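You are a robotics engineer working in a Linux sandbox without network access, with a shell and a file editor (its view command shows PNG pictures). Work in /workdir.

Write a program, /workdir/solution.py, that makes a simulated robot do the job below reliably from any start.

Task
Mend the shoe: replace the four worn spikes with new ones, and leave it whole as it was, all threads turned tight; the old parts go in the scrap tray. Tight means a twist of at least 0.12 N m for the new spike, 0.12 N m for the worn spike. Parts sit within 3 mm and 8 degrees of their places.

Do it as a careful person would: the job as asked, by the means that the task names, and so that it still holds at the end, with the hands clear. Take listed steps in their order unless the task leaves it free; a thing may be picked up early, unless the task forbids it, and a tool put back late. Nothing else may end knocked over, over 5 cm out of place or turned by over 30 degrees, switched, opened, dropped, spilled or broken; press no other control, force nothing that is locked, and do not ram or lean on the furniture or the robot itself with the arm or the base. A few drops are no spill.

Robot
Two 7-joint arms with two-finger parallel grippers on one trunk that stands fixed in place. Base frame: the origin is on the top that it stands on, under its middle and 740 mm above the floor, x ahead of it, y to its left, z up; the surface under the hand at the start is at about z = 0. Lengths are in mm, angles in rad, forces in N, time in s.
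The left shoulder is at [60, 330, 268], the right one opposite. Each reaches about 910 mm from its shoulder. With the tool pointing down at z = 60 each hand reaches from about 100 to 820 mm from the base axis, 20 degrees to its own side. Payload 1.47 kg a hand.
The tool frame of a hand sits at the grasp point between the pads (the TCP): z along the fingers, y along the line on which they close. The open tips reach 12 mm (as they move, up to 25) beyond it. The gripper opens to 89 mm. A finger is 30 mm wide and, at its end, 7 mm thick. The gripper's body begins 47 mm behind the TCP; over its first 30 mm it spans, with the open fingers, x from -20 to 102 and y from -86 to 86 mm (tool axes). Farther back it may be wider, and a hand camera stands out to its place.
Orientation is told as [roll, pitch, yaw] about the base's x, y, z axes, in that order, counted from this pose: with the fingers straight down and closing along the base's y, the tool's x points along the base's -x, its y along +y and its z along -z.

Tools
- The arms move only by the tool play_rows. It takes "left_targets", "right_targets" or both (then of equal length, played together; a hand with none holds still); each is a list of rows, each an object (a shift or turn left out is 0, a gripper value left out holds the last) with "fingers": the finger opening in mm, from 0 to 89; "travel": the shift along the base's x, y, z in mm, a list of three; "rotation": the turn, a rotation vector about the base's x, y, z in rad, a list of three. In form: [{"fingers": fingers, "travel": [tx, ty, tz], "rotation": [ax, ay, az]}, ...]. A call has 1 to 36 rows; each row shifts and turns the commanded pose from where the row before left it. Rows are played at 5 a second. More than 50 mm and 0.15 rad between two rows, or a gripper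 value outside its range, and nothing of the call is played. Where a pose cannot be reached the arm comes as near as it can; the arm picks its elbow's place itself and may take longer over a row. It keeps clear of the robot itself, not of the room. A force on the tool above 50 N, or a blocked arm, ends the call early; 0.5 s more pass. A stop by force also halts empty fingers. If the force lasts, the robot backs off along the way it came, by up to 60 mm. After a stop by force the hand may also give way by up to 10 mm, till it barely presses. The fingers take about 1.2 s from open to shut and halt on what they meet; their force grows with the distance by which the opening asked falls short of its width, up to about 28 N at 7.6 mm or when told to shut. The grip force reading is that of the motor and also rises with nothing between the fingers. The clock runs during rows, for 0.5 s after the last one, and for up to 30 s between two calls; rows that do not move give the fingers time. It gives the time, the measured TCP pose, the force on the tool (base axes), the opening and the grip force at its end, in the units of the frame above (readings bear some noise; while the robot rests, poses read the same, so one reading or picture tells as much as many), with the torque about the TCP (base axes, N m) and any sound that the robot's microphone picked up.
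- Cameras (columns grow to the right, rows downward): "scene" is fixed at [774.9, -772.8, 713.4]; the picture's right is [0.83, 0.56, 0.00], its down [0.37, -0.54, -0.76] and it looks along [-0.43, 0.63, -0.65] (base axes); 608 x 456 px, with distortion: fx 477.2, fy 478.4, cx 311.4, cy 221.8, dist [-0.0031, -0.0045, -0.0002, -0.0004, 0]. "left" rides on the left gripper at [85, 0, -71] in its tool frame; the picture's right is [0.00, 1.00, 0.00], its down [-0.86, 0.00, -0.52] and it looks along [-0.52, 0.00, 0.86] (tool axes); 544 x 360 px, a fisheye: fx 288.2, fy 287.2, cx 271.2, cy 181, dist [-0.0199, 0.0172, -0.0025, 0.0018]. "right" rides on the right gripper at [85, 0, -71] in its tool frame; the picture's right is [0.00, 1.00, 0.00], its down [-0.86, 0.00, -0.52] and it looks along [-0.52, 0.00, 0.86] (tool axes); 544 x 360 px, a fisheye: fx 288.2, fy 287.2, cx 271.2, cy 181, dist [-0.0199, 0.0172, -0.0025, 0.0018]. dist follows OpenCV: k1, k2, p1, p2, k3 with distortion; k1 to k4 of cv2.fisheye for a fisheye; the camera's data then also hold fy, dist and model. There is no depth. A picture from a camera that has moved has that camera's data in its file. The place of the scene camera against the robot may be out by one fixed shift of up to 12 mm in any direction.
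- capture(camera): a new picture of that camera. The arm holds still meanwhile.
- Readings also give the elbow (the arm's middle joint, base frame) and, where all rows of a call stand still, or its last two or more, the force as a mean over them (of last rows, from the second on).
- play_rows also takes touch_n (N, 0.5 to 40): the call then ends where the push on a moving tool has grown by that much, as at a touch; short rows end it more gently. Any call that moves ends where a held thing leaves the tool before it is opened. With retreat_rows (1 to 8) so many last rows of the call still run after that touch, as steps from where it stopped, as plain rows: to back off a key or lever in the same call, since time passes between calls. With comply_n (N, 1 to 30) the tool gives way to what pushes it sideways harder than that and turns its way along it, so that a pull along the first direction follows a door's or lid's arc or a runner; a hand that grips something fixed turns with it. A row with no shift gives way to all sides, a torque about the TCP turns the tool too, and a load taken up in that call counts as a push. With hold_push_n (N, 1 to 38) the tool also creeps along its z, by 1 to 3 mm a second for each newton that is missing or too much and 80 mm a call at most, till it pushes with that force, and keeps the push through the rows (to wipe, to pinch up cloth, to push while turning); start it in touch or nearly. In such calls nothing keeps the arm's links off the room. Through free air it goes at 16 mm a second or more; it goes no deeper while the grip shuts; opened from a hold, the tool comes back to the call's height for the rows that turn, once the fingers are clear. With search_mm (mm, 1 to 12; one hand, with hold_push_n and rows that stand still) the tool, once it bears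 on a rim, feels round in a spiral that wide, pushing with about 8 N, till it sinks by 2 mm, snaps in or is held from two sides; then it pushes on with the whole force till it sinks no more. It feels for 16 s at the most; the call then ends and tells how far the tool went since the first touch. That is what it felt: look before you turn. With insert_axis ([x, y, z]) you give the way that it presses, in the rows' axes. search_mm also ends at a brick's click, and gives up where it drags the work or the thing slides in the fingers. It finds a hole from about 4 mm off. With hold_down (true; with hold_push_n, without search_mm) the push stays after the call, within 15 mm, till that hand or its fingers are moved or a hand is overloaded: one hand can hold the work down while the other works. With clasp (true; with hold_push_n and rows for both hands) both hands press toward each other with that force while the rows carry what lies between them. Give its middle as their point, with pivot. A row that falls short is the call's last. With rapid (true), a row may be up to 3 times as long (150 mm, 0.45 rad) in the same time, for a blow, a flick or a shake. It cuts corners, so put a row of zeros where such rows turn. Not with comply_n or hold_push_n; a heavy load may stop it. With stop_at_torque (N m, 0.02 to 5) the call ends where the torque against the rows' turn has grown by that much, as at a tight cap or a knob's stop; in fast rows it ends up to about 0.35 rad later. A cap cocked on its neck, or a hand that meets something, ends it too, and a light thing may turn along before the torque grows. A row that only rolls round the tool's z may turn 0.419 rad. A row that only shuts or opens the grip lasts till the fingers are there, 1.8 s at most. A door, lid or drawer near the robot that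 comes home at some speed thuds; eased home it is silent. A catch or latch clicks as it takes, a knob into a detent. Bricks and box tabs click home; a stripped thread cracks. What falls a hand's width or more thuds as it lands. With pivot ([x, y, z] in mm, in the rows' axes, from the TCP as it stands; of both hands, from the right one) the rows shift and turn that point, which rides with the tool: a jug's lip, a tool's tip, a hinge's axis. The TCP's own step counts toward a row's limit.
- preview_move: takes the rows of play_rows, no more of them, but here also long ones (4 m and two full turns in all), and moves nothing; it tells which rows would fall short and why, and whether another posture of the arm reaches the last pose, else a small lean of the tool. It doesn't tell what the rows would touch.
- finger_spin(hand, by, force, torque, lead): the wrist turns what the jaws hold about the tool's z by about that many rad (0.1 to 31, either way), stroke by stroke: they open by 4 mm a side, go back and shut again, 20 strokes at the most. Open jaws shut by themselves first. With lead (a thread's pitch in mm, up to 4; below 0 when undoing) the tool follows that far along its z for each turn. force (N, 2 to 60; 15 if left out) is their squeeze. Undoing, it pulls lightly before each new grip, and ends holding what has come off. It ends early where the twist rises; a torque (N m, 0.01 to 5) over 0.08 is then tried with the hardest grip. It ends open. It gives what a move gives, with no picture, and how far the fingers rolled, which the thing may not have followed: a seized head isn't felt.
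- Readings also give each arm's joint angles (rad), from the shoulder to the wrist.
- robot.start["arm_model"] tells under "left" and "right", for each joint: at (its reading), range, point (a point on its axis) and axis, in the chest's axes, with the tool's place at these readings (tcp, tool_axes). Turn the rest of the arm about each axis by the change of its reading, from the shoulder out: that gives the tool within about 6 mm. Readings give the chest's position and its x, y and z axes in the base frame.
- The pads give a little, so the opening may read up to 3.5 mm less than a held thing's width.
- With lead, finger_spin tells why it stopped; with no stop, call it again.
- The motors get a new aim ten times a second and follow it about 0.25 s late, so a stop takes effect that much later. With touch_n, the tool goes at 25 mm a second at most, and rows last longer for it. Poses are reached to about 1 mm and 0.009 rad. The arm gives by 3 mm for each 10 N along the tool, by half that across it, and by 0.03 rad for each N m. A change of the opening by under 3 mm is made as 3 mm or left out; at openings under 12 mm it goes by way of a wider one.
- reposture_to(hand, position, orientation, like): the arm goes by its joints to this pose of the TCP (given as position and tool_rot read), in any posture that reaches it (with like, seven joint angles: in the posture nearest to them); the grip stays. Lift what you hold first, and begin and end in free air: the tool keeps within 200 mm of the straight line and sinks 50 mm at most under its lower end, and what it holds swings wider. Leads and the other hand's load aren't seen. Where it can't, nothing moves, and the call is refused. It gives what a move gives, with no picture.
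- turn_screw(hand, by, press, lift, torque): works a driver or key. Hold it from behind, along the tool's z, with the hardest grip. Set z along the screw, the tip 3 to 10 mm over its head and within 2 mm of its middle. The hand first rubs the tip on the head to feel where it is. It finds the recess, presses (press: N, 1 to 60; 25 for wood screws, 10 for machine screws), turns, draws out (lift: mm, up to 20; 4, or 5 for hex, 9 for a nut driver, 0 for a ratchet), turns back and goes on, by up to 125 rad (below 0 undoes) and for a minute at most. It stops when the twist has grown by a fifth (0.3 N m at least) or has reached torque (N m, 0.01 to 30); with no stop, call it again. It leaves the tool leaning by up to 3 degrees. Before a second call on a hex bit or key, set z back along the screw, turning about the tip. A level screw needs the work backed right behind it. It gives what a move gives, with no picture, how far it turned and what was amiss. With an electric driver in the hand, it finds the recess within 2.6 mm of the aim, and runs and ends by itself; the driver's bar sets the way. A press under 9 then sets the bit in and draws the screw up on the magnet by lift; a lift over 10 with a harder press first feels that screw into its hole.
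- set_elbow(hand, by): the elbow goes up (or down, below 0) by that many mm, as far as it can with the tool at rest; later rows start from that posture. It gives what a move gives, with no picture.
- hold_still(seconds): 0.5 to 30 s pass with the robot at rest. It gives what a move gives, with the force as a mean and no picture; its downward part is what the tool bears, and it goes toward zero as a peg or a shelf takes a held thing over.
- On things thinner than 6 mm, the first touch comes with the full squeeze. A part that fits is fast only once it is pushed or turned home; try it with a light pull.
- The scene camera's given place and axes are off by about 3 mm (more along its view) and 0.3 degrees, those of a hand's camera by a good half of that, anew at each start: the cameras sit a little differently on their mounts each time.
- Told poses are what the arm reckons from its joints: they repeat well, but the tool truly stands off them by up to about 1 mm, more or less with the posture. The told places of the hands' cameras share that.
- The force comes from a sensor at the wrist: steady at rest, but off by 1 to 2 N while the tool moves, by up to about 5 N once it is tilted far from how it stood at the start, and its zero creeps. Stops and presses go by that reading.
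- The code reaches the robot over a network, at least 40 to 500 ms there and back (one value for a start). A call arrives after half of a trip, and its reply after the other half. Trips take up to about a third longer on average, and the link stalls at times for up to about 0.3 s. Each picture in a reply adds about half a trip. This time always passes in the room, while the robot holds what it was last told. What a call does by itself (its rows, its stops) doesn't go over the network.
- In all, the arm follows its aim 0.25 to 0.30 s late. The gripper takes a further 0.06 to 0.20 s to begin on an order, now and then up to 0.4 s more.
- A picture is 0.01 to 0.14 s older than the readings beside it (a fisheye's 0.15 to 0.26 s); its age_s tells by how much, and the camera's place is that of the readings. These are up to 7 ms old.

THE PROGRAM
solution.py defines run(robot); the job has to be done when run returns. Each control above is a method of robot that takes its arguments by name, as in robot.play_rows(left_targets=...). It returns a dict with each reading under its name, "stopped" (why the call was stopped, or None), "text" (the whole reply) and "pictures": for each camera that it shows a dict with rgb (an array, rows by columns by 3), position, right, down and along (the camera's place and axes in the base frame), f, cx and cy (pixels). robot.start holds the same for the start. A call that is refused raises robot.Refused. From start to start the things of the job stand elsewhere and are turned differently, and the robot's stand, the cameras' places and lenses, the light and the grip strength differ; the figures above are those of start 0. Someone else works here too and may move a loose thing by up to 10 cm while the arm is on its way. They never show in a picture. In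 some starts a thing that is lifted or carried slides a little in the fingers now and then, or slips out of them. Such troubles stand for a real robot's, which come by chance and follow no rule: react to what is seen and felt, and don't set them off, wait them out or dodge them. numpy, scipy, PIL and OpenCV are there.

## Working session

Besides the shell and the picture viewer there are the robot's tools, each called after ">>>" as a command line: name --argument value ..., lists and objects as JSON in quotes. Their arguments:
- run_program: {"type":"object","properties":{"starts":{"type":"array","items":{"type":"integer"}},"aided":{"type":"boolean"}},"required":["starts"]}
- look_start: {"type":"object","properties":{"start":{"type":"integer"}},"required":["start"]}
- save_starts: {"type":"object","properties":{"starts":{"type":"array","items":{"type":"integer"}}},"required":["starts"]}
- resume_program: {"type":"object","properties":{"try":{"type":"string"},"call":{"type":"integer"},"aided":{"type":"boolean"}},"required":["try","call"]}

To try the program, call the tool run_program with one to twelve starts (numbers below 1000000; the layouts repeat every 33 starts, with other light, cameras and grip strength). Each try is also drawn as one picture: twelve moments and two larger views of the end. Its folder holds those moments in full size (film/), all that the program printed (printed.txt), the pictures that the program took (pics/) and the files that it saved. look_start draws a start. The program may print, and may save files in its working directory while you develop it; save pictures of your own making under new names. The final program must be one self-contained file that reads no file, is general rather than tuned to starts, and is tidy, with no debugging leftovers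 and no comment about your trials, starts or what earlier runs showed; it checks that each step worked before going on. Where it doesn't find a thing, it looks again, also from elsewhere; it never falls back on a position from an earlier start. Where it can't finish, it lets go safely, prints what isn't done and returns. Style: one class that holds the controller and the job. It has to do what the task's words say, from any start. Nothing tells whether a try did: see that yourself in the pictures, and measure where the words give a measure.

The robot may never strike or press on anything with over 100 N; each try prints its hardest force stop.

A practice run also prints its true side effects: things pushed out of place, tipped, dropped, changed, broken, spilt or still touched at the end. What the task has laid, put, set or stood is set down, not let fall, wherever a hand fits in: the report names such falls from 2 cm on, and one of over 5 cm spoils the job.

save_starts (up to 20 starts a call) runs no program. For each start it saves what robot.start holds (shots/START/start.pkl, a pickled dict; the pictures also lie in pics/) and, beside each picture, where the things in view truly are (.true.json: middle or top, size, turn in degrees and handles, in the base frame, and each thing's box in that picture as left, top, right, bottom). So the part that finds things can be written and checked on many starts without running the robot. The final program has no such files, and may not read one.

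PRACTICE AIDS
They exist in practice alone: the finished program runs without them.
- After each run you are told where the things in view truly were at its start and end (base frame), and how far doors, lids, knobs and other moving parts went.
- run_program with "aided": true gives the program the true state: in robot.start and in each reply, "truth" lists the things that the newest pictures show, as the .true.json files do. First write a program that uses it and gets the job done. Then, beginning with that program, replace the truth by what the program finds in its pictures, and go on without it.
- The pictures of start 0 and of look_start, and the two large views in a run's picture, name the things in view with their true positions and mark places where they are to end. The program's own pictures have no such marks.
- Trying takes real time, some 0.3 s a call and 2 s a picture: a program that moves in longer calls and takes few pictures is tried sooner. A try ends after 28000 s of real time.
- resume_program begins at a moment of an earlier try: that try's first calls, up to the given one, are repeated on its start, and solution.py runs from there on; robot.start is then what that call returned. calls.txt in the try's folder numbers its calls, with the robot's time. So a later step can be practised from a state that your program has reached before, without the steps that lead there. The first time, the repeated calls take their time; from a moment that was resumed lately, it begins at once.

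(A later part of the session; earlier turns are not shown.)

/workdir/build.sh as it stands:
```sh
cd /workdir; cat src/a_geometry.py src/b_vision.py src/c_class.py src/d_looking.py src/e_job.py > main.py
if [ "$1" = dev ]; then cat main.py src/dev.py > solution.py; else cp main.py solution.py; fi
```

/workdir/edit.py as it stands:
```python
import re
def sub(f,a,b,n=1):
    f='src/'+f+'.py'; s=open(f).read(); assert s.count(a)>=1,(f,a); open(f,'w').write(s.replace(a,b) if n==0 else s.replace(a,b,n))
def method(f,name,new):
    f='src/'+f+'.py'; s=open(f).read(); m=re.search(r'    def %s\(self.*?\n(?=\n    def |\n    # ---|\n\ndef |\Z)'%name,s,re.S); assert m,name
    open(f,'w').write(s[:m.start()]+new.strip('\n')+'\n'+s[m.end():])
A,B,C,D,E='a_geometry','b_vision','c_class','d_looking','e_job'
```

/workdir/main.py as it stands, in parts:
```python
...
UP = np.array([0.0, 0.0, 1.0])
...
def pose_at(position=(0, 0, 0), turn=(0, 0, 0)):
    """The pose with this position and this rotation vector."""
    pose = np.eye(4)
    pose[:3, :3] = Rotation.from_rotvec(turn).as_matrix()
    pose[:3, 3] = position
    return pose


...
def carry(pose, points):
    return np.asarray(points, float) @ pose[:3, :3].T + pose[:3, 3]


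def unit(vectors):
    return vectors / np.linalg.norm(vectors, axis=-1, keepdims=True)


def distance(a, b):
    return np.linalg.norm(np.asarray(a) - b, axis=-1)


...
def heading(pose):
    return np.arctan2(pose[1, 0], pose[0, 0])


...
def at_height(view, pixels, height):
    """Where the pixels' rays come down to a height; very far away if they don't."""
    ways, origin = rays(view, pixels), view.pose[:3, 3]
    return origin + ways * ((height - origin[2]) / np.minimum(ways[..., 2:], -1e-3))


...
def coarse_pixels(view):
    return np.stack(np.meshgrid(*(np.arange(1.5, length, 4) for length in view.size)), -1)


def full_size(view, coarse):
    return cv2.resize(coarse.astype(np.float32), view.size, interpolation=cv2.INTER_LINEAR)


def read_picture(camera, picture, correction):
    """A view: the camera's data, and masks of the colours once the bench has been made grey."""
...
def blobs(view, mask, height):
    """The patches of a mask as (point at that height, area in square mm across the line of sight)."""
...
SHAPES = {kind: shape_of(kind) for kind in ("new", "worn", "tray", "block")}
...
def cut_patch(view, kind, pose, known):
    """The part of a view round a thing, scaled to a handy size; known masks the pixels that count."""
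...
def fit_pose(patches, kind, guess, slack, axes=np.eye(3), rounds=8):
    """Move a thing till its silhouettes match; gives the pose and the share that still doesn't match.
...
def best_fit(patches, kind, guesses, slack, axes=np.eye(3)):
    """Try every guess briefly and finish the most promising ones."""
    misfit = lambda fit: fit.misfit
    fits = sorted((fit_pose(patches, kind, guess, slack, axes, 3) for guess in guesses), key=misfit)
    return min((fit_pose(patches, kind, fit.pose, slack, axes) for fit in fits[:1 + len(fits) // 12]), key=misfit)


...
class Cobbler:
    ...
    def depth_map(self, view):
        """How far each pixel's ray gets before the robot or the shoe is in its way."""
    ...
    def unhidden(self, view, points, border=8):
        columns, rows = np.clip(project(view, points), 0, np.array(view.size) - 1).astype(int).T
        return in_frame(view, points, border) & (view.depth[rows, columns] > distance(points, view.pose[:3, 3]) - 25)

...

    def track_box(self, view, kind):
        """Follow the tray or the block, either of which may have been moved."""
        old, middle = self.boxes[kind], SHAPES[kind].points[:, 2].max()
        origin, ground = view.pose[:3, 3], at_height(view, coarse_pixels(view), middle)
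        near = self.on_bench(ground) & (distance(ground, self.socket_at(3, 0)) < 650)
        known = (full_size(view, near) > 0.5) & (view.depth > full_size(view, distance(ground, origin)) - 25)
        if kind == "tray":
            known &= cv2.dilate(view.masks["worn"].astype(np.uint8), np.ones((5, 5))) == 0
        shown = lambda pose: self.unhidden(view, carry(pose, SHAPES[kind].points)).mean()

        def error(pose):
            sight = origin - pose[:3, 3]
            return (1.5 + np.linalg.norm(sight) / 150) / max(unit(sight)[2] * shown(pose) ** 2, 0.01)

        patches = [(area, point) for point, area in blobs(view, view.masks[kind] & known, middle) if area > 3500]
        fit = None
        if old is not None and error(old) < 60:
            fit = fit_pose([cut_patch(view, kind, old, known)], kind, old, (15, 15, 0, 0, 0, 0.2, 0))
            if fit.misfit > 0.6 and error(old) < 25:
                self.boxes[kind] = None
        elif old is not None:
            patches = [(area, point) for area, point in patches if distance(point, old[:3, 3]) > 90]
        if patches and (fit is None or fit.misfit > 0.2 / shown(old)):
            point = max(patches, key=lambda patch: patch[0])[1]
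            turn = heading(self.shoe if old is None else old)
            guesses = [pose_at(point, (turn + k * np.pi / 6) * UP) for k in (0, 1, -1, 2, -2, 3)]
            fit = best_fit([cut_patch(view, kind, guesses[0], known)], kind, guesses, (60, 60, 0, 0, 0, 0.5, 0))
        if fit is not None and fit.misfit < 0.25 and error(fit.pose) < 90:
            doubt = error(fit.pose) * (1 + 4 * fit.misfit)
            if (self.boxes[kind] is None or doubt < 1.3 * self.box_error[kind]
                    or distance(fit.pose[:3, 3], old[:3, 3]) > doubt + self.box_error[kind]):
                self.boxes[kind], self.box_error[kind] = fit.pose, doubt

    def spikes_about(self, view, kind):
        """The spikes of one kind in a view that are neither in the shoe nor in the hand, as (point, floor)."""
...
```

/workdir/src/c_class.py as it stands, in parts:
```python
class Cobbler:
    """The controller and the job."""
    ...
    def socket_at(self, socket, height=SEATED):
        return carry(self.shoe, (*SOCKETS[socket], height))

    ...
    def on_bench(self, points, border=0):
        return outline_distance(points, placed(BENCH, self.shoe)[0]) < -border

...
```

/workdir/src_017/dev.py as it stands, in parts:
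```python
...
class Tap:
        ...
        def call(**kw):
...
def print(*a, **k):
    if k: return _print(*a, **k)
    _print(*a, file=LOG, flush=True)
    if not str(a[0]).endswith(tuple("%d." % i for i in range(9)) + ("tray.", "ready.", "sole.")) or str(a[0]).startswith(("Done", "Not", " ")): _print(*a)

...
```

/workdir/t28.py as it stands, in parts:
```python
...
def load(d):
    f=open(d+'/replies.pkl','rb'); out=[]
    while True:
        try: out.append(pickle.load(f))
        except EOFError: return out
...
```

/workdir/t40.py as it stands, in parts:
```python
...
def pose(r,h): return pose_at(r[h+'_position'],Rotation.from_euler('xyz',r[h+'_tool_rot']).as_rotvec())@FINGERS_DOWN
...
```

```bash
cd /workdir; ls runs | tail -15; grep -n "in the way" runs/018_start48/log.txt; grep -n -E "^(1[2-6][0-9]) |shoe|==" runs/018_start48/log.txt | awk -F: '$1>150 && $1<250' | cut -c1-260 | head -100
```

```text
017_start22
017_start26
018_start35
018_start36
018_start37
018_start38
018_start39
018_start41
018_start42
018_start43
018_start44
018_start45
018_start47
018_start48
019_start0
184:  That failed: something is in the way of the spike.
202:  That failed: something is in the way of the spike.
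154:   shoe [ 398.38 -268.63] -45.02 nnnnwwnw 38 tray (array([196.29,   0.06]), -37) block [ 460.62 -356.27] new [[409.0, -186.0, 7.0], [502.0, -296.0, 7.0], [234.0, -223.0, 7.0]] worn [] scr 1
160:120 unscrew>lifts_off l 3x{'travel': [0.0, 0.0, 1.3]}  t 240.7 p [311.0, -144.3, 167.3] r [-0.002, -0.002, -1.578] F [1.2, -3.7, -7.0] Tz -0.01 w 24.1  
161:121 unscrew>lifts_off l 2x{'travel': [0.0, 0.0, -3.9]}  t 242.2 p [311.0, -144.3, 167.3] r [0.0, -0.002, -1.578] F [-0.6, 0.0, 0.0] Tz -0.02 w 36.0  
162:122 grip_at>roll_back>twist l 7x{'rotation': [0.0, 0.0, -0.3], 'travel': [0.0, 0.0, -0.14]}  t 244.2 p [310.7, -145.3, 166.7] r [-0.002, 0.002, 2.62] F [-0.3, 0.0, 0.0] Tz -0.02 w 36.0  
163:123 unscrew>grip_at>shut l 1x{'fingers': 0}  t 245.7 p [310.9, -144.7, 166.4] r [-0.004, 0.002, 2.62] F [0.3, 1.7, 0.1] Tz -0.01 w 24.1  
164:124 unscrew>twist l 11x{'rotation': [0.0, 0.0, 0.19], 'travel': [0.0, 0.0, 0.09]}  t 249.3 p [310.8, -144.5, 167.3] r [-0.002, 0.002, -1.566] F [-0.2, -0.3, -0.5] Tz 0.0 w 24.1  
165:125 unscrew>lifts_off l 3x{'travel': [0.0, 0.0, 1.3]}  t 250.6 p [310.8, -144.6, 167.4] r [-0.004, 0.005, -1.566] F [-0.4, 2.0, -8.8] Tz 0.0 w 24.1  
166:126 unscrew>lifts_off l 2x{'travel': [0.0, 0.0, -3.9]}  t 252.8 p [310.5, -145.3, 167.4] r [0.003, 0.002, -1.565] F [-0.3, -0.3, 0.4] Tz 0.0 w 36.0  
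167:127 grip_at>roll_back>twist l 8x{'rotation': [0.0, 0.0, -0.26], 'travel': [0.0, 0.0, -0.13]}  t 255.1 p [311.4, -144.5, 166.6] r [0.002, 0.005, 2.609] F [-0.1, -0.2, 0.2] Tz -0.02 w 36.0  
168:128 unscrew>grip_at>move l 1x{'travel': [-1.23, -0.21, -0.3], 'rotation': [0.0, 0.0, 0.01]} {'touch_n': 10.0} t 256.0 p [309.6, -145.1, 166.7] r [0.002, -0.004, 2.621] F [-0.2, 0.0, 0.2] Tz -0.01 w 36.0  
169:129 unscrew>grip_at>shut l 1x{'fingers': 0}  t 257.4 p [310.2, -144.3, 166.4] r [0.0, -0.005, 2.621] F [0.3, 2.4, 0.7] Tz 0.0 w 24.1  
170:130 unscrew>twist l 11x{'rotation': [0.0, 0.0, 0.19], 'travel': [0.0, 0.0, 0.09]}  t 260.3 p [310.4, -145.2, 167.5] r [0.004, -0.002, -1.562] F [2.0, 0.6, 0.5] Tz -0.01 w 24.1  
171:131 unscrew>lifts_off l 3x{'travel': [0.0, 0.0, 1.3]}  t 261.5 p [309.6, -145.7, 171.0] r [0.002, -0.004, -1.564] F [-0.2, -0.1, 0.0] Tz -0.02 w 24.1  
172:132 unscrew>leave_socket>move l 2x{'travel': [0.0, 0.0, 6.0]} {'touch_n': 10.0} t 262.7 p [309.2, -144.8, 183.3] r [0.002, -0.004, -1.564] F [-0.3, 0.0, 0.0] Tz -0.02 w 24.1  
173:133 leave_socket>roll_back>twist l 8x{'rotation': [0.0, 0.0, -0.26], 'travel': [0.0, 0.0, -0.13]}  t 264.9 p [309.7, -144.4, 182.5] r [-0.001, -0.004, 2.621] F [-0.1, -0.1, 0.2] Tz -0.01 w 24.1  
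174:134 unscrew>leave_socket>withdraw l 3x{'travel': [0.02, -0.02, 6.67]} {'touch_n': 10.0} t 266.4 p [309.5, -145.2, 203.4] r [0.0, -0.004, 2.619] F [-0.4, -0.2, 0.1] Tz -0.02 w 24.1  
175:== laying worn spike 2 in the tray
177:135 travel><genexpr>>swing l   t 269.4 p [320.5, 31.3, 173.6] r [0.107, -0.272, -2.478] F [-0.5, 0.0, -0.1] Tz 0.01 w 24.1 q [0.819, -0.213, -0.093, 2.461, 0.353, 0.864, 1.178] 
178:136 travel><genexpr>>swing l   t 271.2 p [172.4, 8.2, 111.7] r [0.003, -0.176, -3.142] F [-0.3, 0.1, 0.0] Tz -0.01 w 24.1 q [1.014, -0.194, 0.14, 2.602, 0.26, 0.817, 0.963] 
179:137 scrap>look>capture capture left
180:   shoe [ 398.38 -268.63] -45.02 nnnnwwnw 38 tray (array([186.18,  -3.87]), -56) block [ 460.62 -356.27] new [[409.0, -186.0, 7.0], [502.0, -296.0, 7.0], [234.0, -223.0, 7.0]] worn [] scr 1
181:138 scrap>put_down>move l 6x{'travel': [-1.79, 0.12, -9.83]} {'touch_n': 10.0} t 275.7 p [161.8, 9.4, 53.8] r [-0.005, -0.173, -3.14] F [-0.3, 0.4, 2.7] Tz -0.01 w 24.1  
182:139 scrap>put_down>feel_toward l 27x{'travel': [-0.01, -0.02, -1.45]} {'touch_n': 3.0} t 276.8 p [161.8, 9.4, 54.0] r [-0.005, -0.171, -3.14] F [0.1, -0.2, 1.3] Tz -0.01 w 24.1  ["stopped in row 2 (left hand): the force on the tool changed by as much as wa
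183:140 scrap>put_down>feel_toward l 27x{'travel': [-0.01, -0.02, -1.45]} {'touch_n': 3.0} t 277.9 p [161.9, 9.4, 54.0] r [-0.005, -0.171, -3.14] F [0.4, -0.2, 1.2] Tz -0.01 w 24.1  ["stopped in row 3 (left hand): the force on the tool changed by as much as wa
185:141 back_off>withdraw l 2x{'travel': [1.7, -0.05, 9.85]} {'touch_n': 10.0} t 279.4 p [164.9, 9.3, 73.4] r [-0.003, -0.171, -3.14] F [-0.2, -0.1, 0.0] Tz -0.02 w 24.1  
186:142 back_off>look>capture capture scene
187:   shoe [ 398.37 -268.68] -45.05 nnnnwwnw 45 tray (array([186.18,  -3.87]), -56) block [ 460.62 -356.27] new [[412.0, -188.0, 7.0], [502.0, -296.0, 7.0], [234.0, -223.0, 7.0]] worn [] scr 1
188:143 back_off>look>capture capture left
189:   shoe [ 398.37 -268.68] -45.05 nnnnwwnw 45 tray (array([186.82,  -3.23]), -56) block [ 460.62 -356.27] new [[412.0, -188.0, 7.0], [502.0, -296.0, 7.0], [234.0, -223.0, 7.0]] worn [] scr 1
190:== FAILED
191:== laying worn spike 2 in the tray
193:144 travel><genexpr>>swing l   t 282.2 p [153.3, 17.6, 112.3] r [-0.004, -0.002, 3.142] F [-0.2, -0.2, 0.3] Tz 0.0 w 24.1 q [1.023, -0.304, 0.267, 2.707, 0.12, 0.735, 1.189] 
194:145 scrap>look>capture capture left
195:   shoe [ 398.37 -268.68] -45.05 nnnnwwnw 45 tray (array([193.16, -13.87]), -66) block [ 460.62 -356.27] new [[412.0, -188.0, 7.0], [502.0, -296.0, 7.0], [234.0, -223.0, 7.0]] worn [] scr 1
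196:146 travel><genexpr>>swing l   t 284.3 p [178.3, 12.0, 111.2] r [-0.001, -0.178, 3.14] F [0.0, -0.4, -0.3] Tz -0.01 w 24.1 q [0.998, -0.19, 0.134, 2.601, 0.253, 0.824, 0.948] 
197:147 scrap>look>capture capture left
198:   shoe [ 398.37 -268.68] -45.05 nnnnwwnw 45 tray (array([194.33,  -8.23]), -59) block [ 460.62 -356.27] new [[412.0, -188.0, 7.0], [502.0, -296.0, 7.0], [234.0, -223.0, 7.0]] worn [] scr 1
199:148 scrap>put_down>move l 6x{'travel': [-1.77, 0.09, -9.75]} {'touch_n': 10.0} t 287.9 p [167.1, 13.0, 53.5] r [0.0, -0.174, 3.14] F [-0.6, -0.6, 1.3] Tz 0.0 w 24.1  
200:149 scrap>put_down>feel_toward l 26x{'travel': [0.02, -0.02, -1.49]} {'touch_n': 3.0} t 289.1 p [167.3, 13.2, 53.5] r [0.0, -0.174, 3.14] F [0.1, -0.3, 1.4] Tz -0.01 w 24.1  ["stopped in row 3 (left hand): the force on the tool changed by as much as was as
201:150 scrap>put_down>feel_toward l 26x{'travel': [0.01, -0.02, -1.49]} {'touch_n': 3.0} t 290.3 p [167.3, 13.3, 53.5] r [-0.002, -0.174, 3.14] F [0.1, -0.1, 1.3] Tz -0.02 w 24.1  ["stopped in row 3 (left hand): the force on the tool changed by as much as was
203:151 back_off>withdraw l 2x{'travel': [1.73, -0.02, 9.85]} {'touch_n': 10.0} t 291.7 p [171.2, 12.6, 73.4] r [0.0, -0.174, 3.14] F [-0.4, 0.0, -0.1] Tz -0.01 w 24.1  
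204:152 back_off>look>capture capture scene
205:   shoe [ 398.35 -268.64] -45.04 nnnnwwnw 52 tray (array([194.33,  -8.23]), -59) block [ 460.62 -356.27] new [[412.0, -188.0, 7.0], [502.0, -296.0, 7.0], [234.0, -223.0, 7.0]] worn [] scr 1
206:153 back_off>look>capture capture left
207:   shoe [ 398.35 -268.64] -45.04 nnnnwwnw 52 tray (array([194.37,  -2.32]), -55) block [ 460.62 -356.27] new [[412.0, -188.0, 7.0], [502.0, -296.0, 7.0], [234.0, -223.0, 7.0]] worn [] scr 1
208:== FAILED
209:== laying worn spike 2 in the tray
211:154 travel><genexpr>>swing l   t 295.1 p [82.9, -104.7, 264.2] r [0.115, 0.43, 2.17] F [-0.2, 0.3, -0.1] Tz 0.0 w 24.1 q [1.223, -0.445, 0.321, 2.505, 0.014, 0.637, 0.538] 
212:155 travel><genexpr>>swing l   t 297.6 p [160.8, 17.7, 111.9] r [0.0, -0.002, 1.045] F [-0.2, -0.2, 0.0] Tz -0.01 w 24.1 q [1.129, -0.29, 0.134, 2.705, 0.056, 0.726, -0.88] 
213:156 scrap>look>capture capture left
214:   shoe [ 398.35 -268.64] -45.04 nnnnwwnw 52 tray (array([171.17, -38.17]), -40) block [ 460.62 -356.27] new [[412.0, -188.0, 7.0], [502.0, -296.0, 7.0], [234.0, -223.0, 7.0]] worn [[221.0, 18.0, 7.0]] scr 0
215:157 travel><genexpr>>swing l   t 301.7 p [153.6, -2.7, 112.3] r [0.0, -0.001, 3.14] F [-0.3, -0.1, 0.0] Tz -0.01 w 24.1 q [1.201, -0.225, 0.098, 2.646, 0.035, 0.721, 1.269] 
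216:158 scrap>look>capture capture left
217:   shoe [ 398.35 -268.64] -45.04 nnnnwwnw 52 tray (array([187.44, -21.07]), 45) block [ 460.62 -356.27] new [[412.0, -188.0, 7.0], [502.0, -296.0, 7.0], [234.0, -223.0, 7.0]] worn [[221.0, 18.0, 7.0]] scr 1
218:159 travel><genexpr>>swing l   t 304.2 p [148.1, 136.9, 108.0] r [-0.566, -0.078, 2.876] F [-0.2, -0.5, -0.6] Tz -0.02 w 24.1 q [0.911, -0.248, 0.438, 2.662, -0.115, 1.237, 1.087] 
219:160 travel><genexpr>>swing l   t 306.0 p [194.9, -9.0, 111.2] r [-0.003, -0.175, -2.094] F [-0.2, 0.0, 0.1] Tz -0.01 w 24.1 q [1.044, -0.213, 0.098, 2.667, 0.291, 0.607, 1.955] 
220:161 scrap>look>capture capture left
221:   shoe [ 398.35 -268.64] -45.04 nnnnwwnw 52 tray (array([186.02, -21.75]), 45) block [ 460.62 -356.27] new [[413.0, -190.0, 7.0], [234.0, -226.0, 7.0], [502.0, -296.0, 7.0]] worn [[221.0, 18.0, 7.0]] scr 1
222:162 scrap>put_down>move l 6x{'travel': [-0.93, -1.47, -9.75]} {'touch_n': 10.0} t 309.6 p [189.5, -17.6, 53.0] r [0.004, -0.175, -2.096] F [-0.4, -0.2, 0.0] Tz -0.01 w 24.1  
223:163 scrap>put_down>feel_toward l 26x{'travel': [-0.01, -0.01, -1.47]} {'touch_n': 3.0} t 312.8 p [189.2, -18.1, 38.2] r [0.004, -0.175, -2.096] F [-0.5, -0.1, 0.4] Tz 0.0 w 24.1  ["stopped in row 12 (left hand): the force on the tool changed by as much as 
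224:164 scrap>put_down>feel_toward l 16x{'travel': [0.01, 0.02, -1.47]} {'touch_n': 3.0} t 313.9 p [189.4, -18.2, 38.2] r [0.004, -0.175, -2.096] F [-0.2, 0.0, 0.3] Tz -0.01 w 24.1  ["stopped in row 3 (left hand): the force on the tool changed by as much as wa
225:165 scrap>put_down>release l 1x{'fingers': 36.0}  t 315.2 p [189.4, -18.2, 38.2] r [0.004, -0.175, -2.096] F [-0.2, -0.1, -0.1] Tz -0.01 w 36.0  
226:166 scrap>put_down>move l 2x{'travel': [-0.05, 0.18, 7.26]} {'touch_n': 10.0} t 316.4 p [188.9, -17.2, 53.2] r [-0.004, -0.175, -2.095] F [-0.4, -0.3, 0.0] Tz -0.01 w 36.0  
227:167 scrap>put_down>withdraw l 2x{'travel': [0.91, 1.49, 9.85]} {'touch_n': 10.0} t 317.9 p [190.6, -14.4, 71.7] r [-0.004, -0.175, -2.095] F [-0.4, 0.0, -0.6] Tz 0.0 w 36.0  
228:168 scrap>look>capture capture left
229:   shoe [ 398.35 -268.64] -45.04 nnnnwwnw 52 tray (array([186.6 , -22.08]), 45) block [ 460.62 -356.27] new [[234.0, -227.0, 7.0], [413.0, -190.0, 7.0], [502.0, -296.0, 7.0]] worn [[221.0, 18.0, 7.0]] scr 2
230:== fetching a new spike for socket 5
232:169 travel><genexpr>>swing l   t 321.0 p [436.8, 102.6, 184.0] r [0.314, -0.094, -1.943] F [-0.4, 0.0, -0.3] Tz 0.0 w 36.0 q [0.654, -0.237, -0.122, 2.539, 0.024, 0.513, 1.724] 
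236:   shoe [ 398.29 -268.73] -45.06 nnnnwwnw 55 tray (array([186.6 , -22.08]), 45) block [ 460.62 -356.27] new [[501.0, -300.0, 7.0], [234.0, -224.0, 7.0], [413.0, -190.0, 7.0]] worn [[221.0, 18.0, 7.0]] scr 2
242:   shoe [ 398.29 -268.73] -45.06 nnnnwwnw 55 tray (array([186.6 , -22.08]), 45) block [ 460.62 -356.27] new [[234.0, -223.0, 7.0], [501.0, -300.0, 7.0], [413.0, -190.0, 7.0]] worn [[221.0, 18.0, 7.0]] scr 2
249:   shoe [ 398.28 -268.73] -45.07 nnnnwwnw 56 tray (array([186.6 , -22.08]), 45) block [ 460.62 -356.27] new [[502.0, -297.0, 7.0], [413.0, -190.0, 7.0]] worn [[221.0, 18.0, 7.0]] scr 2
```

```bash
cd /workdir; grep -n -E "shoe|capture" runs/018_start48/log.txt | head -44 | sed -E 's/new \[.*//' | cut -c1-200; cat t21.py; cat t28.py; cat runs/018_start48/printed.txt | head -30; ls runs/018_start48 runs/018_start48/pics | head -60
```

```text
3:   shoe [ 410.06 -269.55] -45.06 wnnnwwnw 7 tray (array([220.42,   2.  ]), -45) block [ 471.61 -357.16] 
4:   shoe [ 398.94 -267.03] -45.07 wnnnwwnw 9 tray (array([220.42,   2.  ]), -45) block [ 460.62 -356.27] 
5:   shoe [ 398.96 -267.88] -45.15 wnnnwwnw 12 tray (array([220.42,   2.  ]), -45) block [ 460.62 -356.27] 
16:11 look_at>look>capture capture left
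17:   shoe [ 398.84 -268.51] -45.09 --nnwwn- 17 tray (array([220.42,   2.  ]), -45) block [ 460.62 -356.27] 
19:13 look_at>look>capture capture left
20:   shoe [ 398.18 -268.81] -45.12 wnnnwwnw 24 tray (array([220.42,   2.  ]), -45) block [ 460.62 -356.27] 
22:15 look_at>look>capture capture left
23:   shoe [ 398.19 -268.68] -45.08 wnnnwwnw 31 tray (array([206.81,   3.77]), -43) block [ 460.62 -356.27] 
27:17 unscrew>look>capture capture left
28:   shoe [ 398.34 -268.52] -45.00 wnnnwwnw 33 tray (array([206.81,   3.77]), -43) block [ 460.62 -356.27] 
54:41 scrap>look>capture capture left
55:   shoe [ 398.34 -268.52] -45.00 wnnnwwnw 33 tray (array([209.94,  -2.25]), -45) block [ 460.62 -356.27] 
61:47 scrap>look>capture capture left
62:   shoe [ 398.34 -268.52] -45.00 wnnnwwnw 33 tray (array([209.94,  -2.25]), -45) block [ 460.62 -356.27] 
68:51 look_at>look>capture capture left
69:   shoe [ 398.35 -268.55] -45.01 wnnnwwnw 34 tray (array([209.94,  -2.25]), -45) block [ 460.62 -356.27] 
76:57 fetch>look>capture capture left
77:   shoe [ 398.35 -268.55] -45.01 wnnnwwnw 34 tray (array([161.41,  -3.71]), -45) block [ 460.62 -356.27] 
83:62 look_in_hand>look>capture capture left
84:   shoe [ 398.35 -268.55] -45.01 wnnnwwnw 34 tray (array([161.65,  -4.22]), -45) block [ 460.62 -356.27] 
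99:72 look_at>look>capture capture left
100:   shoe [ 398.35 -268.55] -45.01 wnnnwwnw 34 tray (array([196.29,   0.06]), -37) block [ 460.62 -356.27] 
104:75 fetch>look>capture capture left
105:   shoe [ 398.35 -268.55] -45.01 wnnnwwnw 34 tray (array([196.29,   0.06]), -37) block [ 460.62 -356.27] 
111:80 look_in_hand>look>capture capture left
112:   shoe [ 398.35 -268.55] -45.01 wnnnwwnw 34 tray (array([196.29,   0.06]), -37) block [ 460.62 -356.27] 
118:83 look_in_hand>look>capture capture left
119:   shoe [ 398.35 -268.55] -45.01 nnnnwwnw 34 tray (array([196.29,   0.06]), -37) block [ 460.62 -356.27] 
153:114 unscrew>look>capture capture left
154:   shoe [ 398.38 -268.63] -45.02 nnnnwwnw 38 tray (array([196.29,   0.06]), -37) block [ 460.62 -356.27] 
179:137 scrap>look>capture capture left
180:   shoe [ 398.38 -268.63] -45.02 nnnnwwnw 38 tray (array([186.18,  -3.87]), -56) block [ 460.62 -356.27] 
186:142 back_off>look>capture capture scene
187:   shoe [ 398.37 -268.68] -45.05 nnnnwwnw 45 tray (array([186.18,  -3.87]), -56) block [ 460.62 -356.27] 
188:143 back_off>look>capture capture left
189:   shoe [ 398.37 -268.68] -45.05 nnnnwwnw 45 tray (array([186.82,  -3.23]), -56) block [ 460.62 -356.27] 
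194:145 scrap>look>capture capture left
195:   shoe [ 398.37 -268.68] -45.05 nnnnwwnw 45 tray (array([193.16, -13.87]), -66) block [ 460.62 -356.27] 
197:147 scrap>look>capture capture left
198:   shoe [ 398.37 -268.68] -45.05 nnnnwwnw 45 tray (array([194.33,  -8.23]), -59) block [ 460.62 -356.27] 
204:152 back_off>look>capture capture scene
205:   shoe [ 398.35 -268.64] -45.04 nnnnwwnw 52 tray (array([194.33,  -8.23]), -59) block [ 460.62 -356.27] 
206:153 back_off>look>capture capture left
import sys,pickle,types,io,contextlib,numpy as np
np.set_printoptions(precision=2,suppress=True,linewidth=200)
d=sys.argv[1]; src=open(d+'/solution.py').read().split('# ---- development wrapper')[0]
M=types.ModuleType('m'); exec(src,M.__dict__); M.time=types.SimpleNamespace(sleep=lambda s:None)
f=open(d+'/replies.pkl','rb'); R=[]
while True:
    try: R.append(pickle.load(f))
    except EOFError: break
class Refused(Exception): pass
class Rp:
    Refused=Refused; start=R[0]; n=0
    def __getattr__(s,name):
        def call(**kw):
            s.n+=1; r=R[s.n]
            if r[0]=='refused':
                h=kw['hand']; a=c.joints(h); b=np.array(kw['like']); arm=c.arms[h]; Q=np.linspace(a,b,9)
                print(s.n,h,'from',a,'\n like',b,'pos',np.array(kw['position']),'rot',np.array(kw['orientation']),'other',c.joints(M.HANDS[h=='left']),file=sys.stderr)
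                C=M.ball_centres(arm,Q); o=c.other_arm(h); m=arm.link>=2
                print('  tcp',M.tool_poses(arm,Q)[:,:3,3].round().tolist(),'\n  solids',(M.solid_distance(C,c.solids())-arm.radius)[:,m].min(1),'\n  mast',(M.ball_distance(C,M.MAST)-arm.radius)[:,m].min(1),'\n  other',(M.ball_distance(C,o[len(M.MAST):])-arm.radius)[:,m].min(1),file=sys.stderr)
                raise Refused(r[1])
            assert r[0]==name,(s.n,r[0],name)
            return r[2]
        return call
c=M.Cobbler(Rp())
with contextlib.redirect_stdout(io.StringIO()): c.work()
import sys,pickle
from main import *
def load(d):
    f=open(d+'/replies.pkl','rb'); out=[]
    while True:
        try: out.append(pickle.load(f))
        except EOFError: return out
if __name__=='__main__':
    R=load('runs/'+sys.argv[1]); P=np.array(eval(sys.argv[2]),float); ims=[]; H=int(sys.argv[3])
    for k in map(int,sys.argv[4:]):
        (cam,p),=R[k][2]['pictures'].items(); v=read_picture(cam,p,np.eye(4)); u,w=project(v,P).astype(int)
        a=cv2.copyMakeBorder(p['rgb'][...,::-1],300,300,300,300,0)[w+300-H:w+300+H,u+300-H:u+300+H]; a=cv2.resize(a,(400,400),interpolation=cv2.INTER_CUBIC); a=np.clip(a*1.3,0,255).astype(np.uint8)
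        cv2.putText(a,str(k),(4,16),0,.6,(0,255,255),1); ims.append(a)
        T=R[k][2].get('truth') or []; T=T['things'] if isinstance(T,dict) else T
        print(k,[(t['centre'],t['yaw'],t['tilt']) for t in T if 'spike' in t['name'] and distance(t['centre'],P)<70])
    while len(ims)%3: ims.append(0*ims[0])
    cv2.imwrite('v/a.png',np.vstack([np.hstack(ims[i:i+3]) for i in range(0,len(ims),3)]))
  That failed: something is in the way of the spike.
  That failed: something is in the way of the spike.
  That failed: the spike isn't where it was seen.
Checking the work.
Done: 4 spikes replaced and tight, the worn ones are in the tray.
sim time 846.1 calls 437 cpu 51
runs/018_start48:
calls.txt
film
film.png
log.txt
pics
printed.txt
replies.pkl
solution.py

runs/018_start48/pics:
000_left.json
000_left.png
000_right.json
000_right.png
000_scene.json
000_scene.png
014_left.json
014_left.png
017_left.json
017_left.png
020_left.json
020_left.png
022_left.json
022_left.png
053_left.json
053_left.png
061_left.json
061_left.png
066_left.json
066_left.png
074_left.json
074_left.png
080_left.json
080_left.png
093_left.json
093_left.png
096_left.json
096_left.png
102_left.json
102_left.png
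106_left.json
106_left.png
141_left.json
141_left.png
168_left.json
168_left.png
173_scene.json
173_scene.png
174_left.json
174_left.png
176_left.json
176_left.png
178_left.json
178_left.png
183_scene.json
183_scene.png
184_left.json
184_left.png
187_left.json
```

```bash
cd /workdir; cat > t44.py <<'EOF'
# tray overlay: t44.py run call...
import sys
from t28 import *
R=load('runs/'+sys.argv[1]); ims=[]
for a in sys.argv[2:]:
    if a[0].isalpha(): cam=a; p=R[0]['pictures'][a]; T=R[0].get('truth')
    else: (cam,p),=R[int(a)][2]['pictures'].items(); T=R[int(a)][2].get('truth')
    T=T['things'] if isinstance(T,dict) else T
    v=read_picture(cam,p,np.eye(4)); im=np.ascontiguousarray(p['rgb'][...,::-1]); m=v.masks['tray']
    c,_=cv2.findContours(m.astype(np.uint8),cv2.RETR_LIST,cv2.CHAIN_APPROX_NONE); cv2.drawContours(im,c,-1,(0,255,0),1)
    print(a,[(t['centre'],t['yaw']) for t in T if 'tray' in t['name']])
    im=cv2.resize(im,(544,360)); cv2.putText(im,a,(4,16),0,.6,(0,255,255),1); ims.append(im)
while len(ims)%3: ims.append(0*ims[0])
cv2.imwrite('v/a.png',np.vstack([np.hstack(ims[i:i+3]) for i in range(0,len(ims),3)]))
EOF
sh build.sh; python t44.py 018_start48 scene 15 41 57 72 137 143 156 158
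```

```text
scene [([187.0, -21.0, 15.0], 45.0)]
15 [([187.0, -21.0, 15.0], 45.0)]
41 [([187.0, -21.0, 15.0], 45.0)]
57 [([187.0, -21.0, 15.0], 45.0)]
72 [([187.0, -21.0, 15.0], 45.0)]
137 [([187.0, -21.0, 15.0], 45.0)]
143 [([187.0, -21.0, 15.0], 45.0)]
156 [([187.0, -20.0, 15.0], 45.0)]
158 [([187.0, -20.0, 15.0], 45.0)]
```

View /workdir/v/a.png

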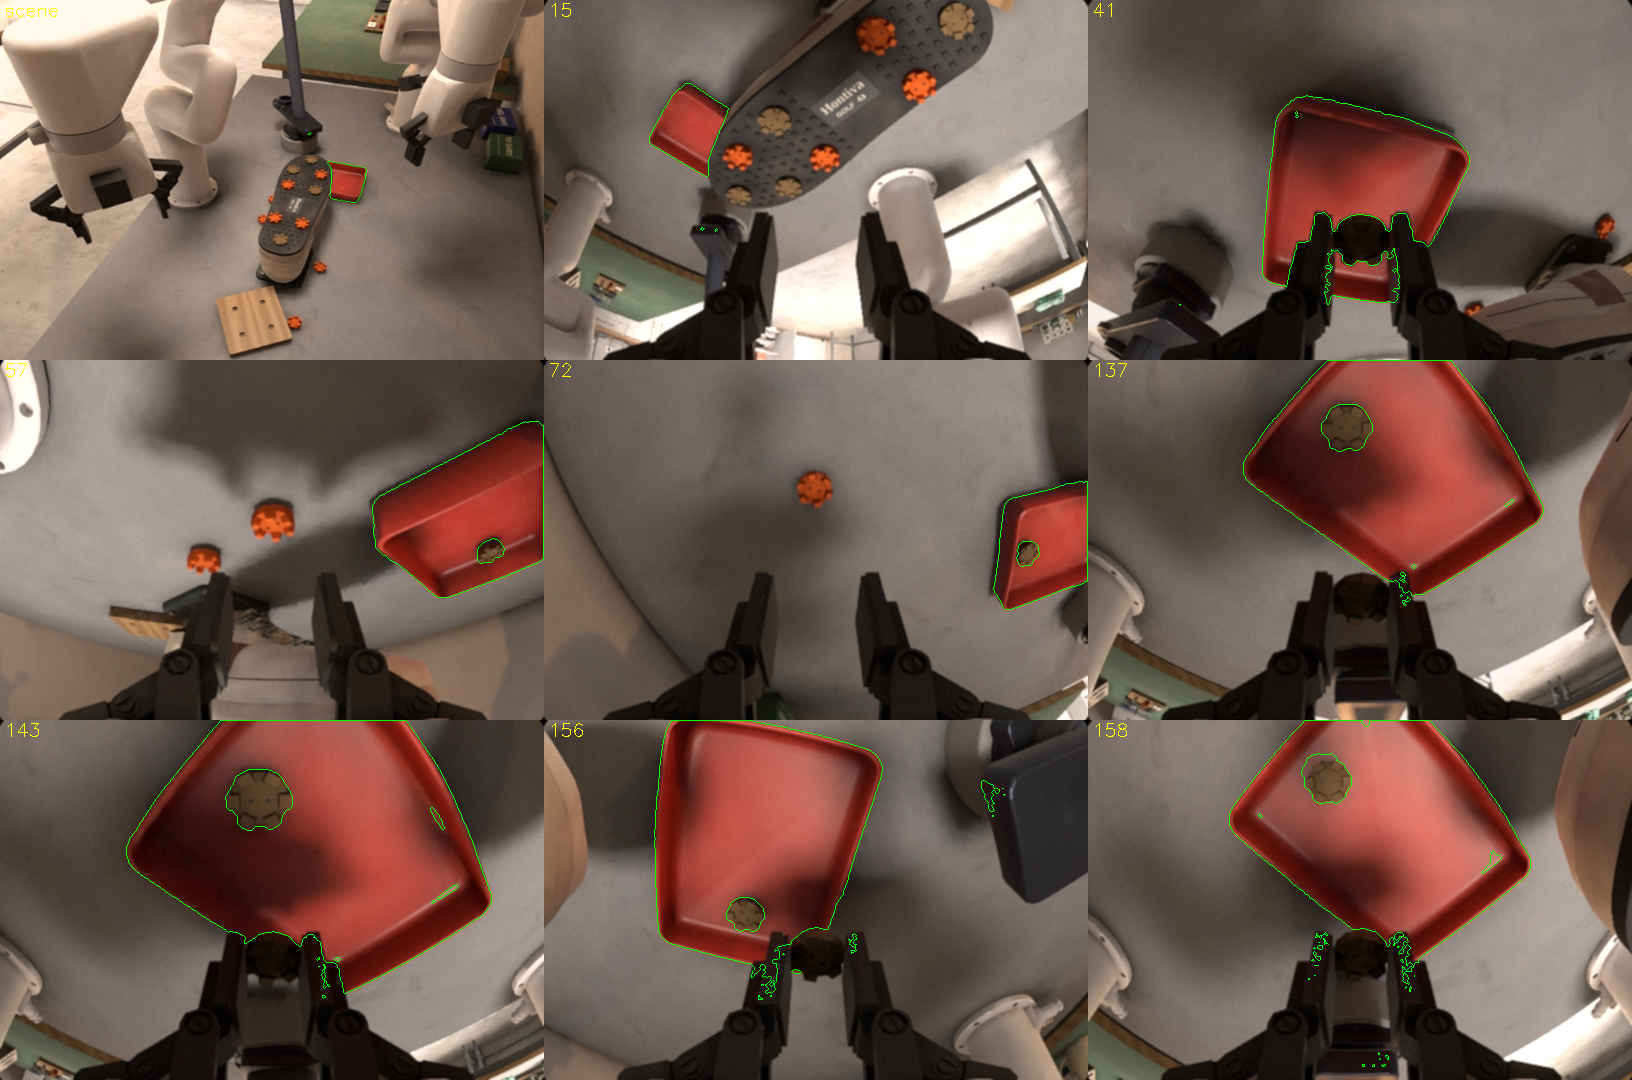

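```bash
cd /workdir; cat > t45.py <<'EOF'
# box tracker on recorded runs: t45.py rundirs
import sys,re,types,os
from t28 import *
np.set_printoptions(precision=1,suppress=True,linewidth=200)
V=os.environ.get('V')
for d in sys.argv[1:]:
    R=load(d); L=open(d+'/log.txt').read()
    m=re.findall(r'shoe \[\s*([-\d.]+)\s+([-\d.]+)\s*\] ([-\d.]+)',L)[-1]
    c=Cobbler(types.SimpleNamespace(start=R[0])); c.shoe=pose_at((float(m[0]),float(m[1]),0),np.radians(float(m[2]))*UP); c.hand='left'
    out=[]; t0=time.process_time(); n=0
    def do(k,cam,p,T):
        global n
        v=read_picture(cam,p,np.eye(4)); v.depth=c.depth_map(v); n+=1
        T=T['things'] if isinstance(T,dict) else T or []
        for t in T:
            if 'tray' in t['name']: tr['tray']=t
            if 'block' in t['name'] or 'holder' in t['name']: tr['block']=t
        s=''
        for kind in c.boxes:
            c.track_box(v,kind); b=c.boxes[kind]; t=tr.get(kind)
            if b is None or t is None: s+=' %s -'%kind; e=None
            else:
                e=(distance(b[:2,3],t['centre'][:2]),(np.degrees(heading(b))-t['yaw']+90)%180-90)
                s+=' %s %.0f %.0f (%.0f)'%(kind,*e,c.box_error[kind])
            out.append((k,kind,e))
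        if V: print(k,cam,s)
    tr={}
    for cam,p in R[0]['pictures'].items(): do(0,cam,p,R[0].get('truth'))
    for k,r in enumerate(R[1:],1):
        if r[0]=='refused': continue
        if r[0]=='capture':
            (cam,p),=r[2]['pictures'].items(); do(k,cam,p,r[2].get('truth'))
        else:
            c.readings=r[2]; c.hand=r[1].get('hand') or ('left' if 'left_targets' in r[1] else 'right')
            c.held=Record(kind='new',inside=pose_at((0,0,22))) if 17<r[2][c.hand+'_grip_width']<29 else None
    f=lambda kind:''.join('-' if e is None else 'X' if e[0]>20 or abs(e[1])>15 and (kind=='tray' or abs(e[1])<75) else 'o' if e[0]>8 or 5<abs(e[1])<75 else '.' for k,kk,e in out if kk==kind)
    print(d[5:],'cpu/view %.2f'%((time.process_time()-t0)/n),'\n  T',f('tray'),'\n  B',f('block'),flush=True)
EOF
(OMP_NUM_THREADS=1 python t45.py runs/018_start{35,36,37,38,39,41} > /tmp/a1.txt 2>&1 &  OMP_NUM_THREADS=1 python t45.py runs/018_start{42,43,44,45,47,48} > /tmp/a2.txt 2>&1; wait); cat /tmp/a1.txt /tmp/a2.txt
```

```text
018_start35 cpu/view 0.06 
  T .......................................... 
  B ..........................................
018_start36 cpu/view 0.06 
  T ---.................................. 
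  B .....................................
018_start37 cpu/view 0.06 
  T ............................................ 
  B ............................................
018_start38 cpu/view 0.06 
  T ................................................ 
  B ................................................
018_start39 cpu/view 0.06 
  T o.............................................. 
  B ooo............................................
018_start41 cpu/view 0.06 
  T ........................................... 
  B ...........................................
018_start42 cpu/view 0.06 
  T X................................... 
  B ---.................................
018_start43 cpu/view 0.06 
  T ooo............................................ 
  B ---............................................
018_start44 cpu/view 0.05 
  T ---XXXXXXXXXXX.............................. 
  B o...........................................
018_start45 cpu/view 0.05 
  T o.................................... 
  B ---..................................
018_start47 cpu/view 0.06 
  T ----.......................................... 
  B o.............................................
018_start48 cpu/view 0.05 
  T XXXXXXXXXXXXXXXXXXXXXXXXXX...................................... 
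  B o...............................................................
```

```bash
cd /workdir; cat > /tmp/e.py <<'EOF'
from edit import *
method(D,'track_box','''
    def track_box(self, view, kind):
        """Follow the tray or the block; either may have been moved, or misjudged while it was partly hidden."""
        old, middle = self.boxes[kind], SHAPES[kind].points[:, 2].max()
        origin, ground = view.pose[:3, 3], at_height(view, coarse_pixels(view), middle)
        near = self.on_bench(ground) & (distance(ground, self.socket_at(3, 0)) < 650)
        known = (full_size(view, near) > 0.5) & (view.depth > full_size(view, distance(ground, origin)) - 25)
        if kind == "tray":
            known &= cv2.dilate(view.masks["worn"].astype(np.uint8), np.ones((5, 5))) == 0

        def error(pose):
            sight, shown = origin - pose[:3, 3], self.unhidden(view, carry(pose, SHAPES[kind].points)).mean()
            return (1.5 + np.linalg.norm(sight) / 150) / max(unit(sight)[2] * shown ** 2, 0.01)

        spots = [(area, point) for point, area in blobs(view, view.masks[kind] & known, middle) if area > 3500]
        fit, refuted = None, False
        if old is not None and error(old) < 60:
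            fit = fit_pose([cut_patch(view, kind, old, known)], kind, old, (15, 15, 0, 0, 0, 0.2, 0))
            if fit.misfit > 0.6 and error(old) < 25:
                self.boxes[kind] = None
        elif old is not None:
            spots = [(area, point) for area, point in spots if distance(point, old[:3, 3]) > 90]
        if spots and (fit is None or fit.misfit > 0.06):
            point = max(spots, key=lambda spot: spot[0])[1]
            guesses = [pose_at(point, (heading(self.shoe) + k * np.pi / 6) * UP) for k in range(6)]
            anew = best_fit([cut_patch(view, kind, guesses[0], known)], kind, guesses, (60, 60, 0, 0, 0, 0.5, 0))
            refuted = fit is not None and anew.misfit < 0.7 * fit.misfit - 0.02
            fit = anew if fit is None or refuted else fit
        if fit is not None and fit.misfit < 0.25 and error(fit.pose) < 90:
            doubt = error(fit.pose) * (1 + 4 * fit.misfit)
            if (self.boxes[kind] is None or doubt < (3 if refuted else 1.3) * self.box_error[kind]
                    or distance(fit.pose[:3, 3], old[:3, 3]) > doubt + self.box_error[kind]):
                self.boxes[kind], self.box_error[kind] = fit.pose, doubt
''')
EOF
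python /tmp/e.py; sh build.sh;  (OMP_NUM_THREADS=1 python t45.py runs/018_start{35,36,37,38,39,41} runs/017* > /tmp/a1.txt 2>&1 &  OMP_NUM_THREADS=1 python t45.py runs/018_start{42,43,44,45,47,48} runs/014* runs/015* > /tmp/a2.txt 2>&1; wait); cat /tmp/a1.txt /tmp/a2.txt
```

```text
018_start35 cpu/view 0.06 
  T .......................................... 
  B ..........................................
018_start36 cpu/view 0.06 
  T ---.................................. 
  B .....................................
018_start37 cpu/view 0.06 
  T ............................................ 
  B ............................................
018_start38 cpu/view 0.07 
  T ................................................ 
  B ................................................
018_start39 cpu/view 0.06 
  T o.............................................. 
  B ooo............................................
018_start41 cpu/view 0.06 
  T ........................................... 
  B ...........................................
017_start13 cpu/view 0.06 
  T ooooooo.................................. 
  B o........................................
017_start22 cpu/view 0.06 
  T oo......................................... 
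  B ---........................................
017_start26 cpu/view 0.06 
  T ---oooo.................................................................. 
  B o........................................................................
018_start42 cpu/view 0.06 
  T X................................... 
  B ---.................................
018_start43 cpu/view 0.06 
  T ooo............................................ 
  B ---............................................
018_start44 cpu/view 0.06 
  T ---XXXXX.................................... 
  B o...........................................
018_start45 cpu/view 0.06 
  T o.................................... 
  B ---..................................
018_start47 cpu/view 0.06 
  T ----.......................................... 
  B o.............................................
018_start48 cpu/view 0.06 
  T XXXXXXXX.....oooo............................................... 
  B o...............................................................
014_start0 cpu/view 0.06 
  T oooo............................................ 
  B o...............................................
014_start1 cpu/view 0.06 
  T ----...................................................... 
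  B ..........................................................
014_start20 cpu/view 0.06 
  T o.................................................................... 
  B -----................................................................
014_start22 cpu/view 0.07 
  T oo...oooo 
  B ---------
015_start13 cpu/view 0.07 
  T ooooooo..................................................................... 
  B o...........................................................................
015_start22 cpu/view 0.06 
  T oo................................................................................ 
  B ---...............................................................................
015_start25 cpu/view 0.06 
  T o..................................................... 
  B ---......................oooooooooooooooo.............
015_start26 cpu/view 0.07 
  T ---....o...................................................................................... 
  B o.............................................................................................
015_start7 cpu/view 0.07 
  T ..................................................... 
  B ooo..................................................
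```

```bash
cd /workdir; cat > /tmp/dbg.py <<'EOF'
import main,sys,os
from main import *
_fp=main.fit_pose; _bf=main.best_fit; depth=[0]
def fp(p,kind,*a,**k):
    r=_fp(p,kind,*a,**k)
    if kind=='tray' and not depth[0]: print('     local %.3f'%r.misfit,r.pose[:2,3].round(),round(np.degrees(heading(r.pose))))
    return r
def bf(p,kind,*a,**k):
    depth[0]+=1; r=_bf(p,kind,*a,**k); depth[0]-=1
    if kind=='tray': print('     global %.3f'%r.misfit,r.pose[:2,3].round(),round(np.degrees(heading(r.pose))))
    return r
main.fit_pose=fp; main.best_fit=bf
exec(open('t45.py').read())
EOF
V=1 PYTHONPATH=. python /tmp/dbg.py runs/018_start48 | head -48;  V=1 PYTHONPATH=. python /tmp/dbg.py runs/018_start44 | head -26
```

```text
Traceback (most recent call last):
  File "/tmp/dbg.py", line 1, in <module>
    import main,sys,os
  File "/workdir/main.py", line 13, in <module>
    import cv2
ModuleNotFoundError: No module named 'cv2'
Traceback (most recent call last):
  File "/tmp/dbg.py", line 1, in <module>
    import main,sys,os
  File "/workdir/main.py", line 13, in <module>
    import cv2
ModuleNotFoundError: No module named 'cv2'
```

```bash
cd /workdir; cp /tmp/dbg.py t46.py; V=1 python t46.py runs/018_start48 2>&1| head -48;  V=1 python t46.py runs/018_start44 2>&1| head -26
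```

```text
     global 0.130 [223.   2.] -45
0 scene  tray 42 90 (30) block 11 0 (10)
0 right  tray 42 90 (30) block 2 0 (5)
0 left  tray 42 90 (30) block 2 0 (5)
11 left  tray 42 90 (30) block 2 0 (5)
13 left  tray 42 90 (30) block 2 0 (5)
     local 0.132 [204.   4.] -43
     global 0.083 [187. -18.] 46
15 left  tray 30 -88 (13) block 2 0 (5)
     local 0.144 [201.   5.] -44
     global 0.161 [197.   6.] -42
17 left  tray 30 -88 (13) block 2 0 (5)
     local 0.128 [209.  -3.] -46
     global 0.133 [209.  -3.] 136
41 left  tray 28 89 (10) block 2 0 (5)
     local 0.218 [208.  -9.] -47
     global 0.068 [185. -24.] 45
47 left  tray 3 0 (16) block 2 0 (5)
     local 0.151 [185. -19.] 45
     global 0.153 [186. -19.] 45
51 left  tray 3 0 (16) block 2 0 (5)
     local 0.027 [190. -16.] 46
57 left  tray 6 1 (13) block 2 0 (5)
     local 0.031 [190. -15.] 46
62 left  tray 6 1 (14) block 2 0 (5)
     local 0.029 [181. -21.] 45
72 left  tray 6 1 (14) block 2 0 (5)
     local 0.021 [178. -21.] 46
75 left  tray 9 1 (15) block 2 0 (5)
     local 0.023 [177. -20.] 45
80 left  tray 10 -0 (15) block 2 0 (5)
83 left  tray 10 -0 (15) block 2 0 (5)
114 left  tray 10 -0 (15) block 2 0 (5)
     local 0.019 [187. -22.] 45
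137 left  tray 1 0 (5) block 2 0 (5)
142 scene  tray 1 0 (5) block 2 0 (5)
     local 0.020 [187. -22.] 45
143 left  tray 1 0 (6) block 2 0 (5)
     local 0.031 [187. -22.] 45
145 left  tray 1 0 (5) block 2 0 (5)
     local 0.020 [187. -22.] 45
147 left  tray 1 0 (5) block 2 0 (5)
152 scene  tray 2 0 (5) block 2 0 (5)
     local 0.022 [187. -22.] 45
153 left  tray 2 0 (6) block 2 0 (5)
     local 0.018 [187. -20.] 45
156 left  tray 0 0 (6) block 2 0 (5)
     local 0.027 [187. -22.] 45
     global 0.094 [200. -88.] 24
0 scene  tray - block 12 -0 (14)
0 right  tray - block 1 0 (5)
0 left  tray - block 1 0 (5)
11 left  tray 30 89 (72) block 2 -0 (6)
13 left  tray 30 89 (72) block 2 -0 (6)
15 left  tray 30 89 (72) block 2 -0 (6)
17 left  tray 30 89 (72) block 3 -0 (5)
     local 0.057 [211. -55.] 26
42 left  tray 39 -89 (22) block 3 -0 (5)
     local 0.151 [156. -51.] 26
     global 0.057 [175. -67.] 116
47 left  tray 4 1 (26) block 3 -0 (5)
     local 0.033 [177. -68.] 116
49 left  tray 3 1 (14) block 3 -0 (5)
     local 0.037 [177. -69.] 116
55 left  tray 3 1 (11) block 3 -0 (5)
60 left  tray 3 1 (11) block 3 -0 (5)
64 left  tray 3 1 (11) block 4 -1 (4)
69 left  tray 3 1 (11) block 4 -1 (4)
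     local 0.031 [171. -68.] 116
79 left  tray 5 1 (12) block 4 -1 (4)
82 left  tray 5 1 (12) block 4 -1 (4)
87 left  tray 5 1 (12) block 4 -1 (4)
90 left  tray 5 1 (12) block 4 -1 (4)
122 left  tray 5 1 (12) block 4 -1 (4)
```

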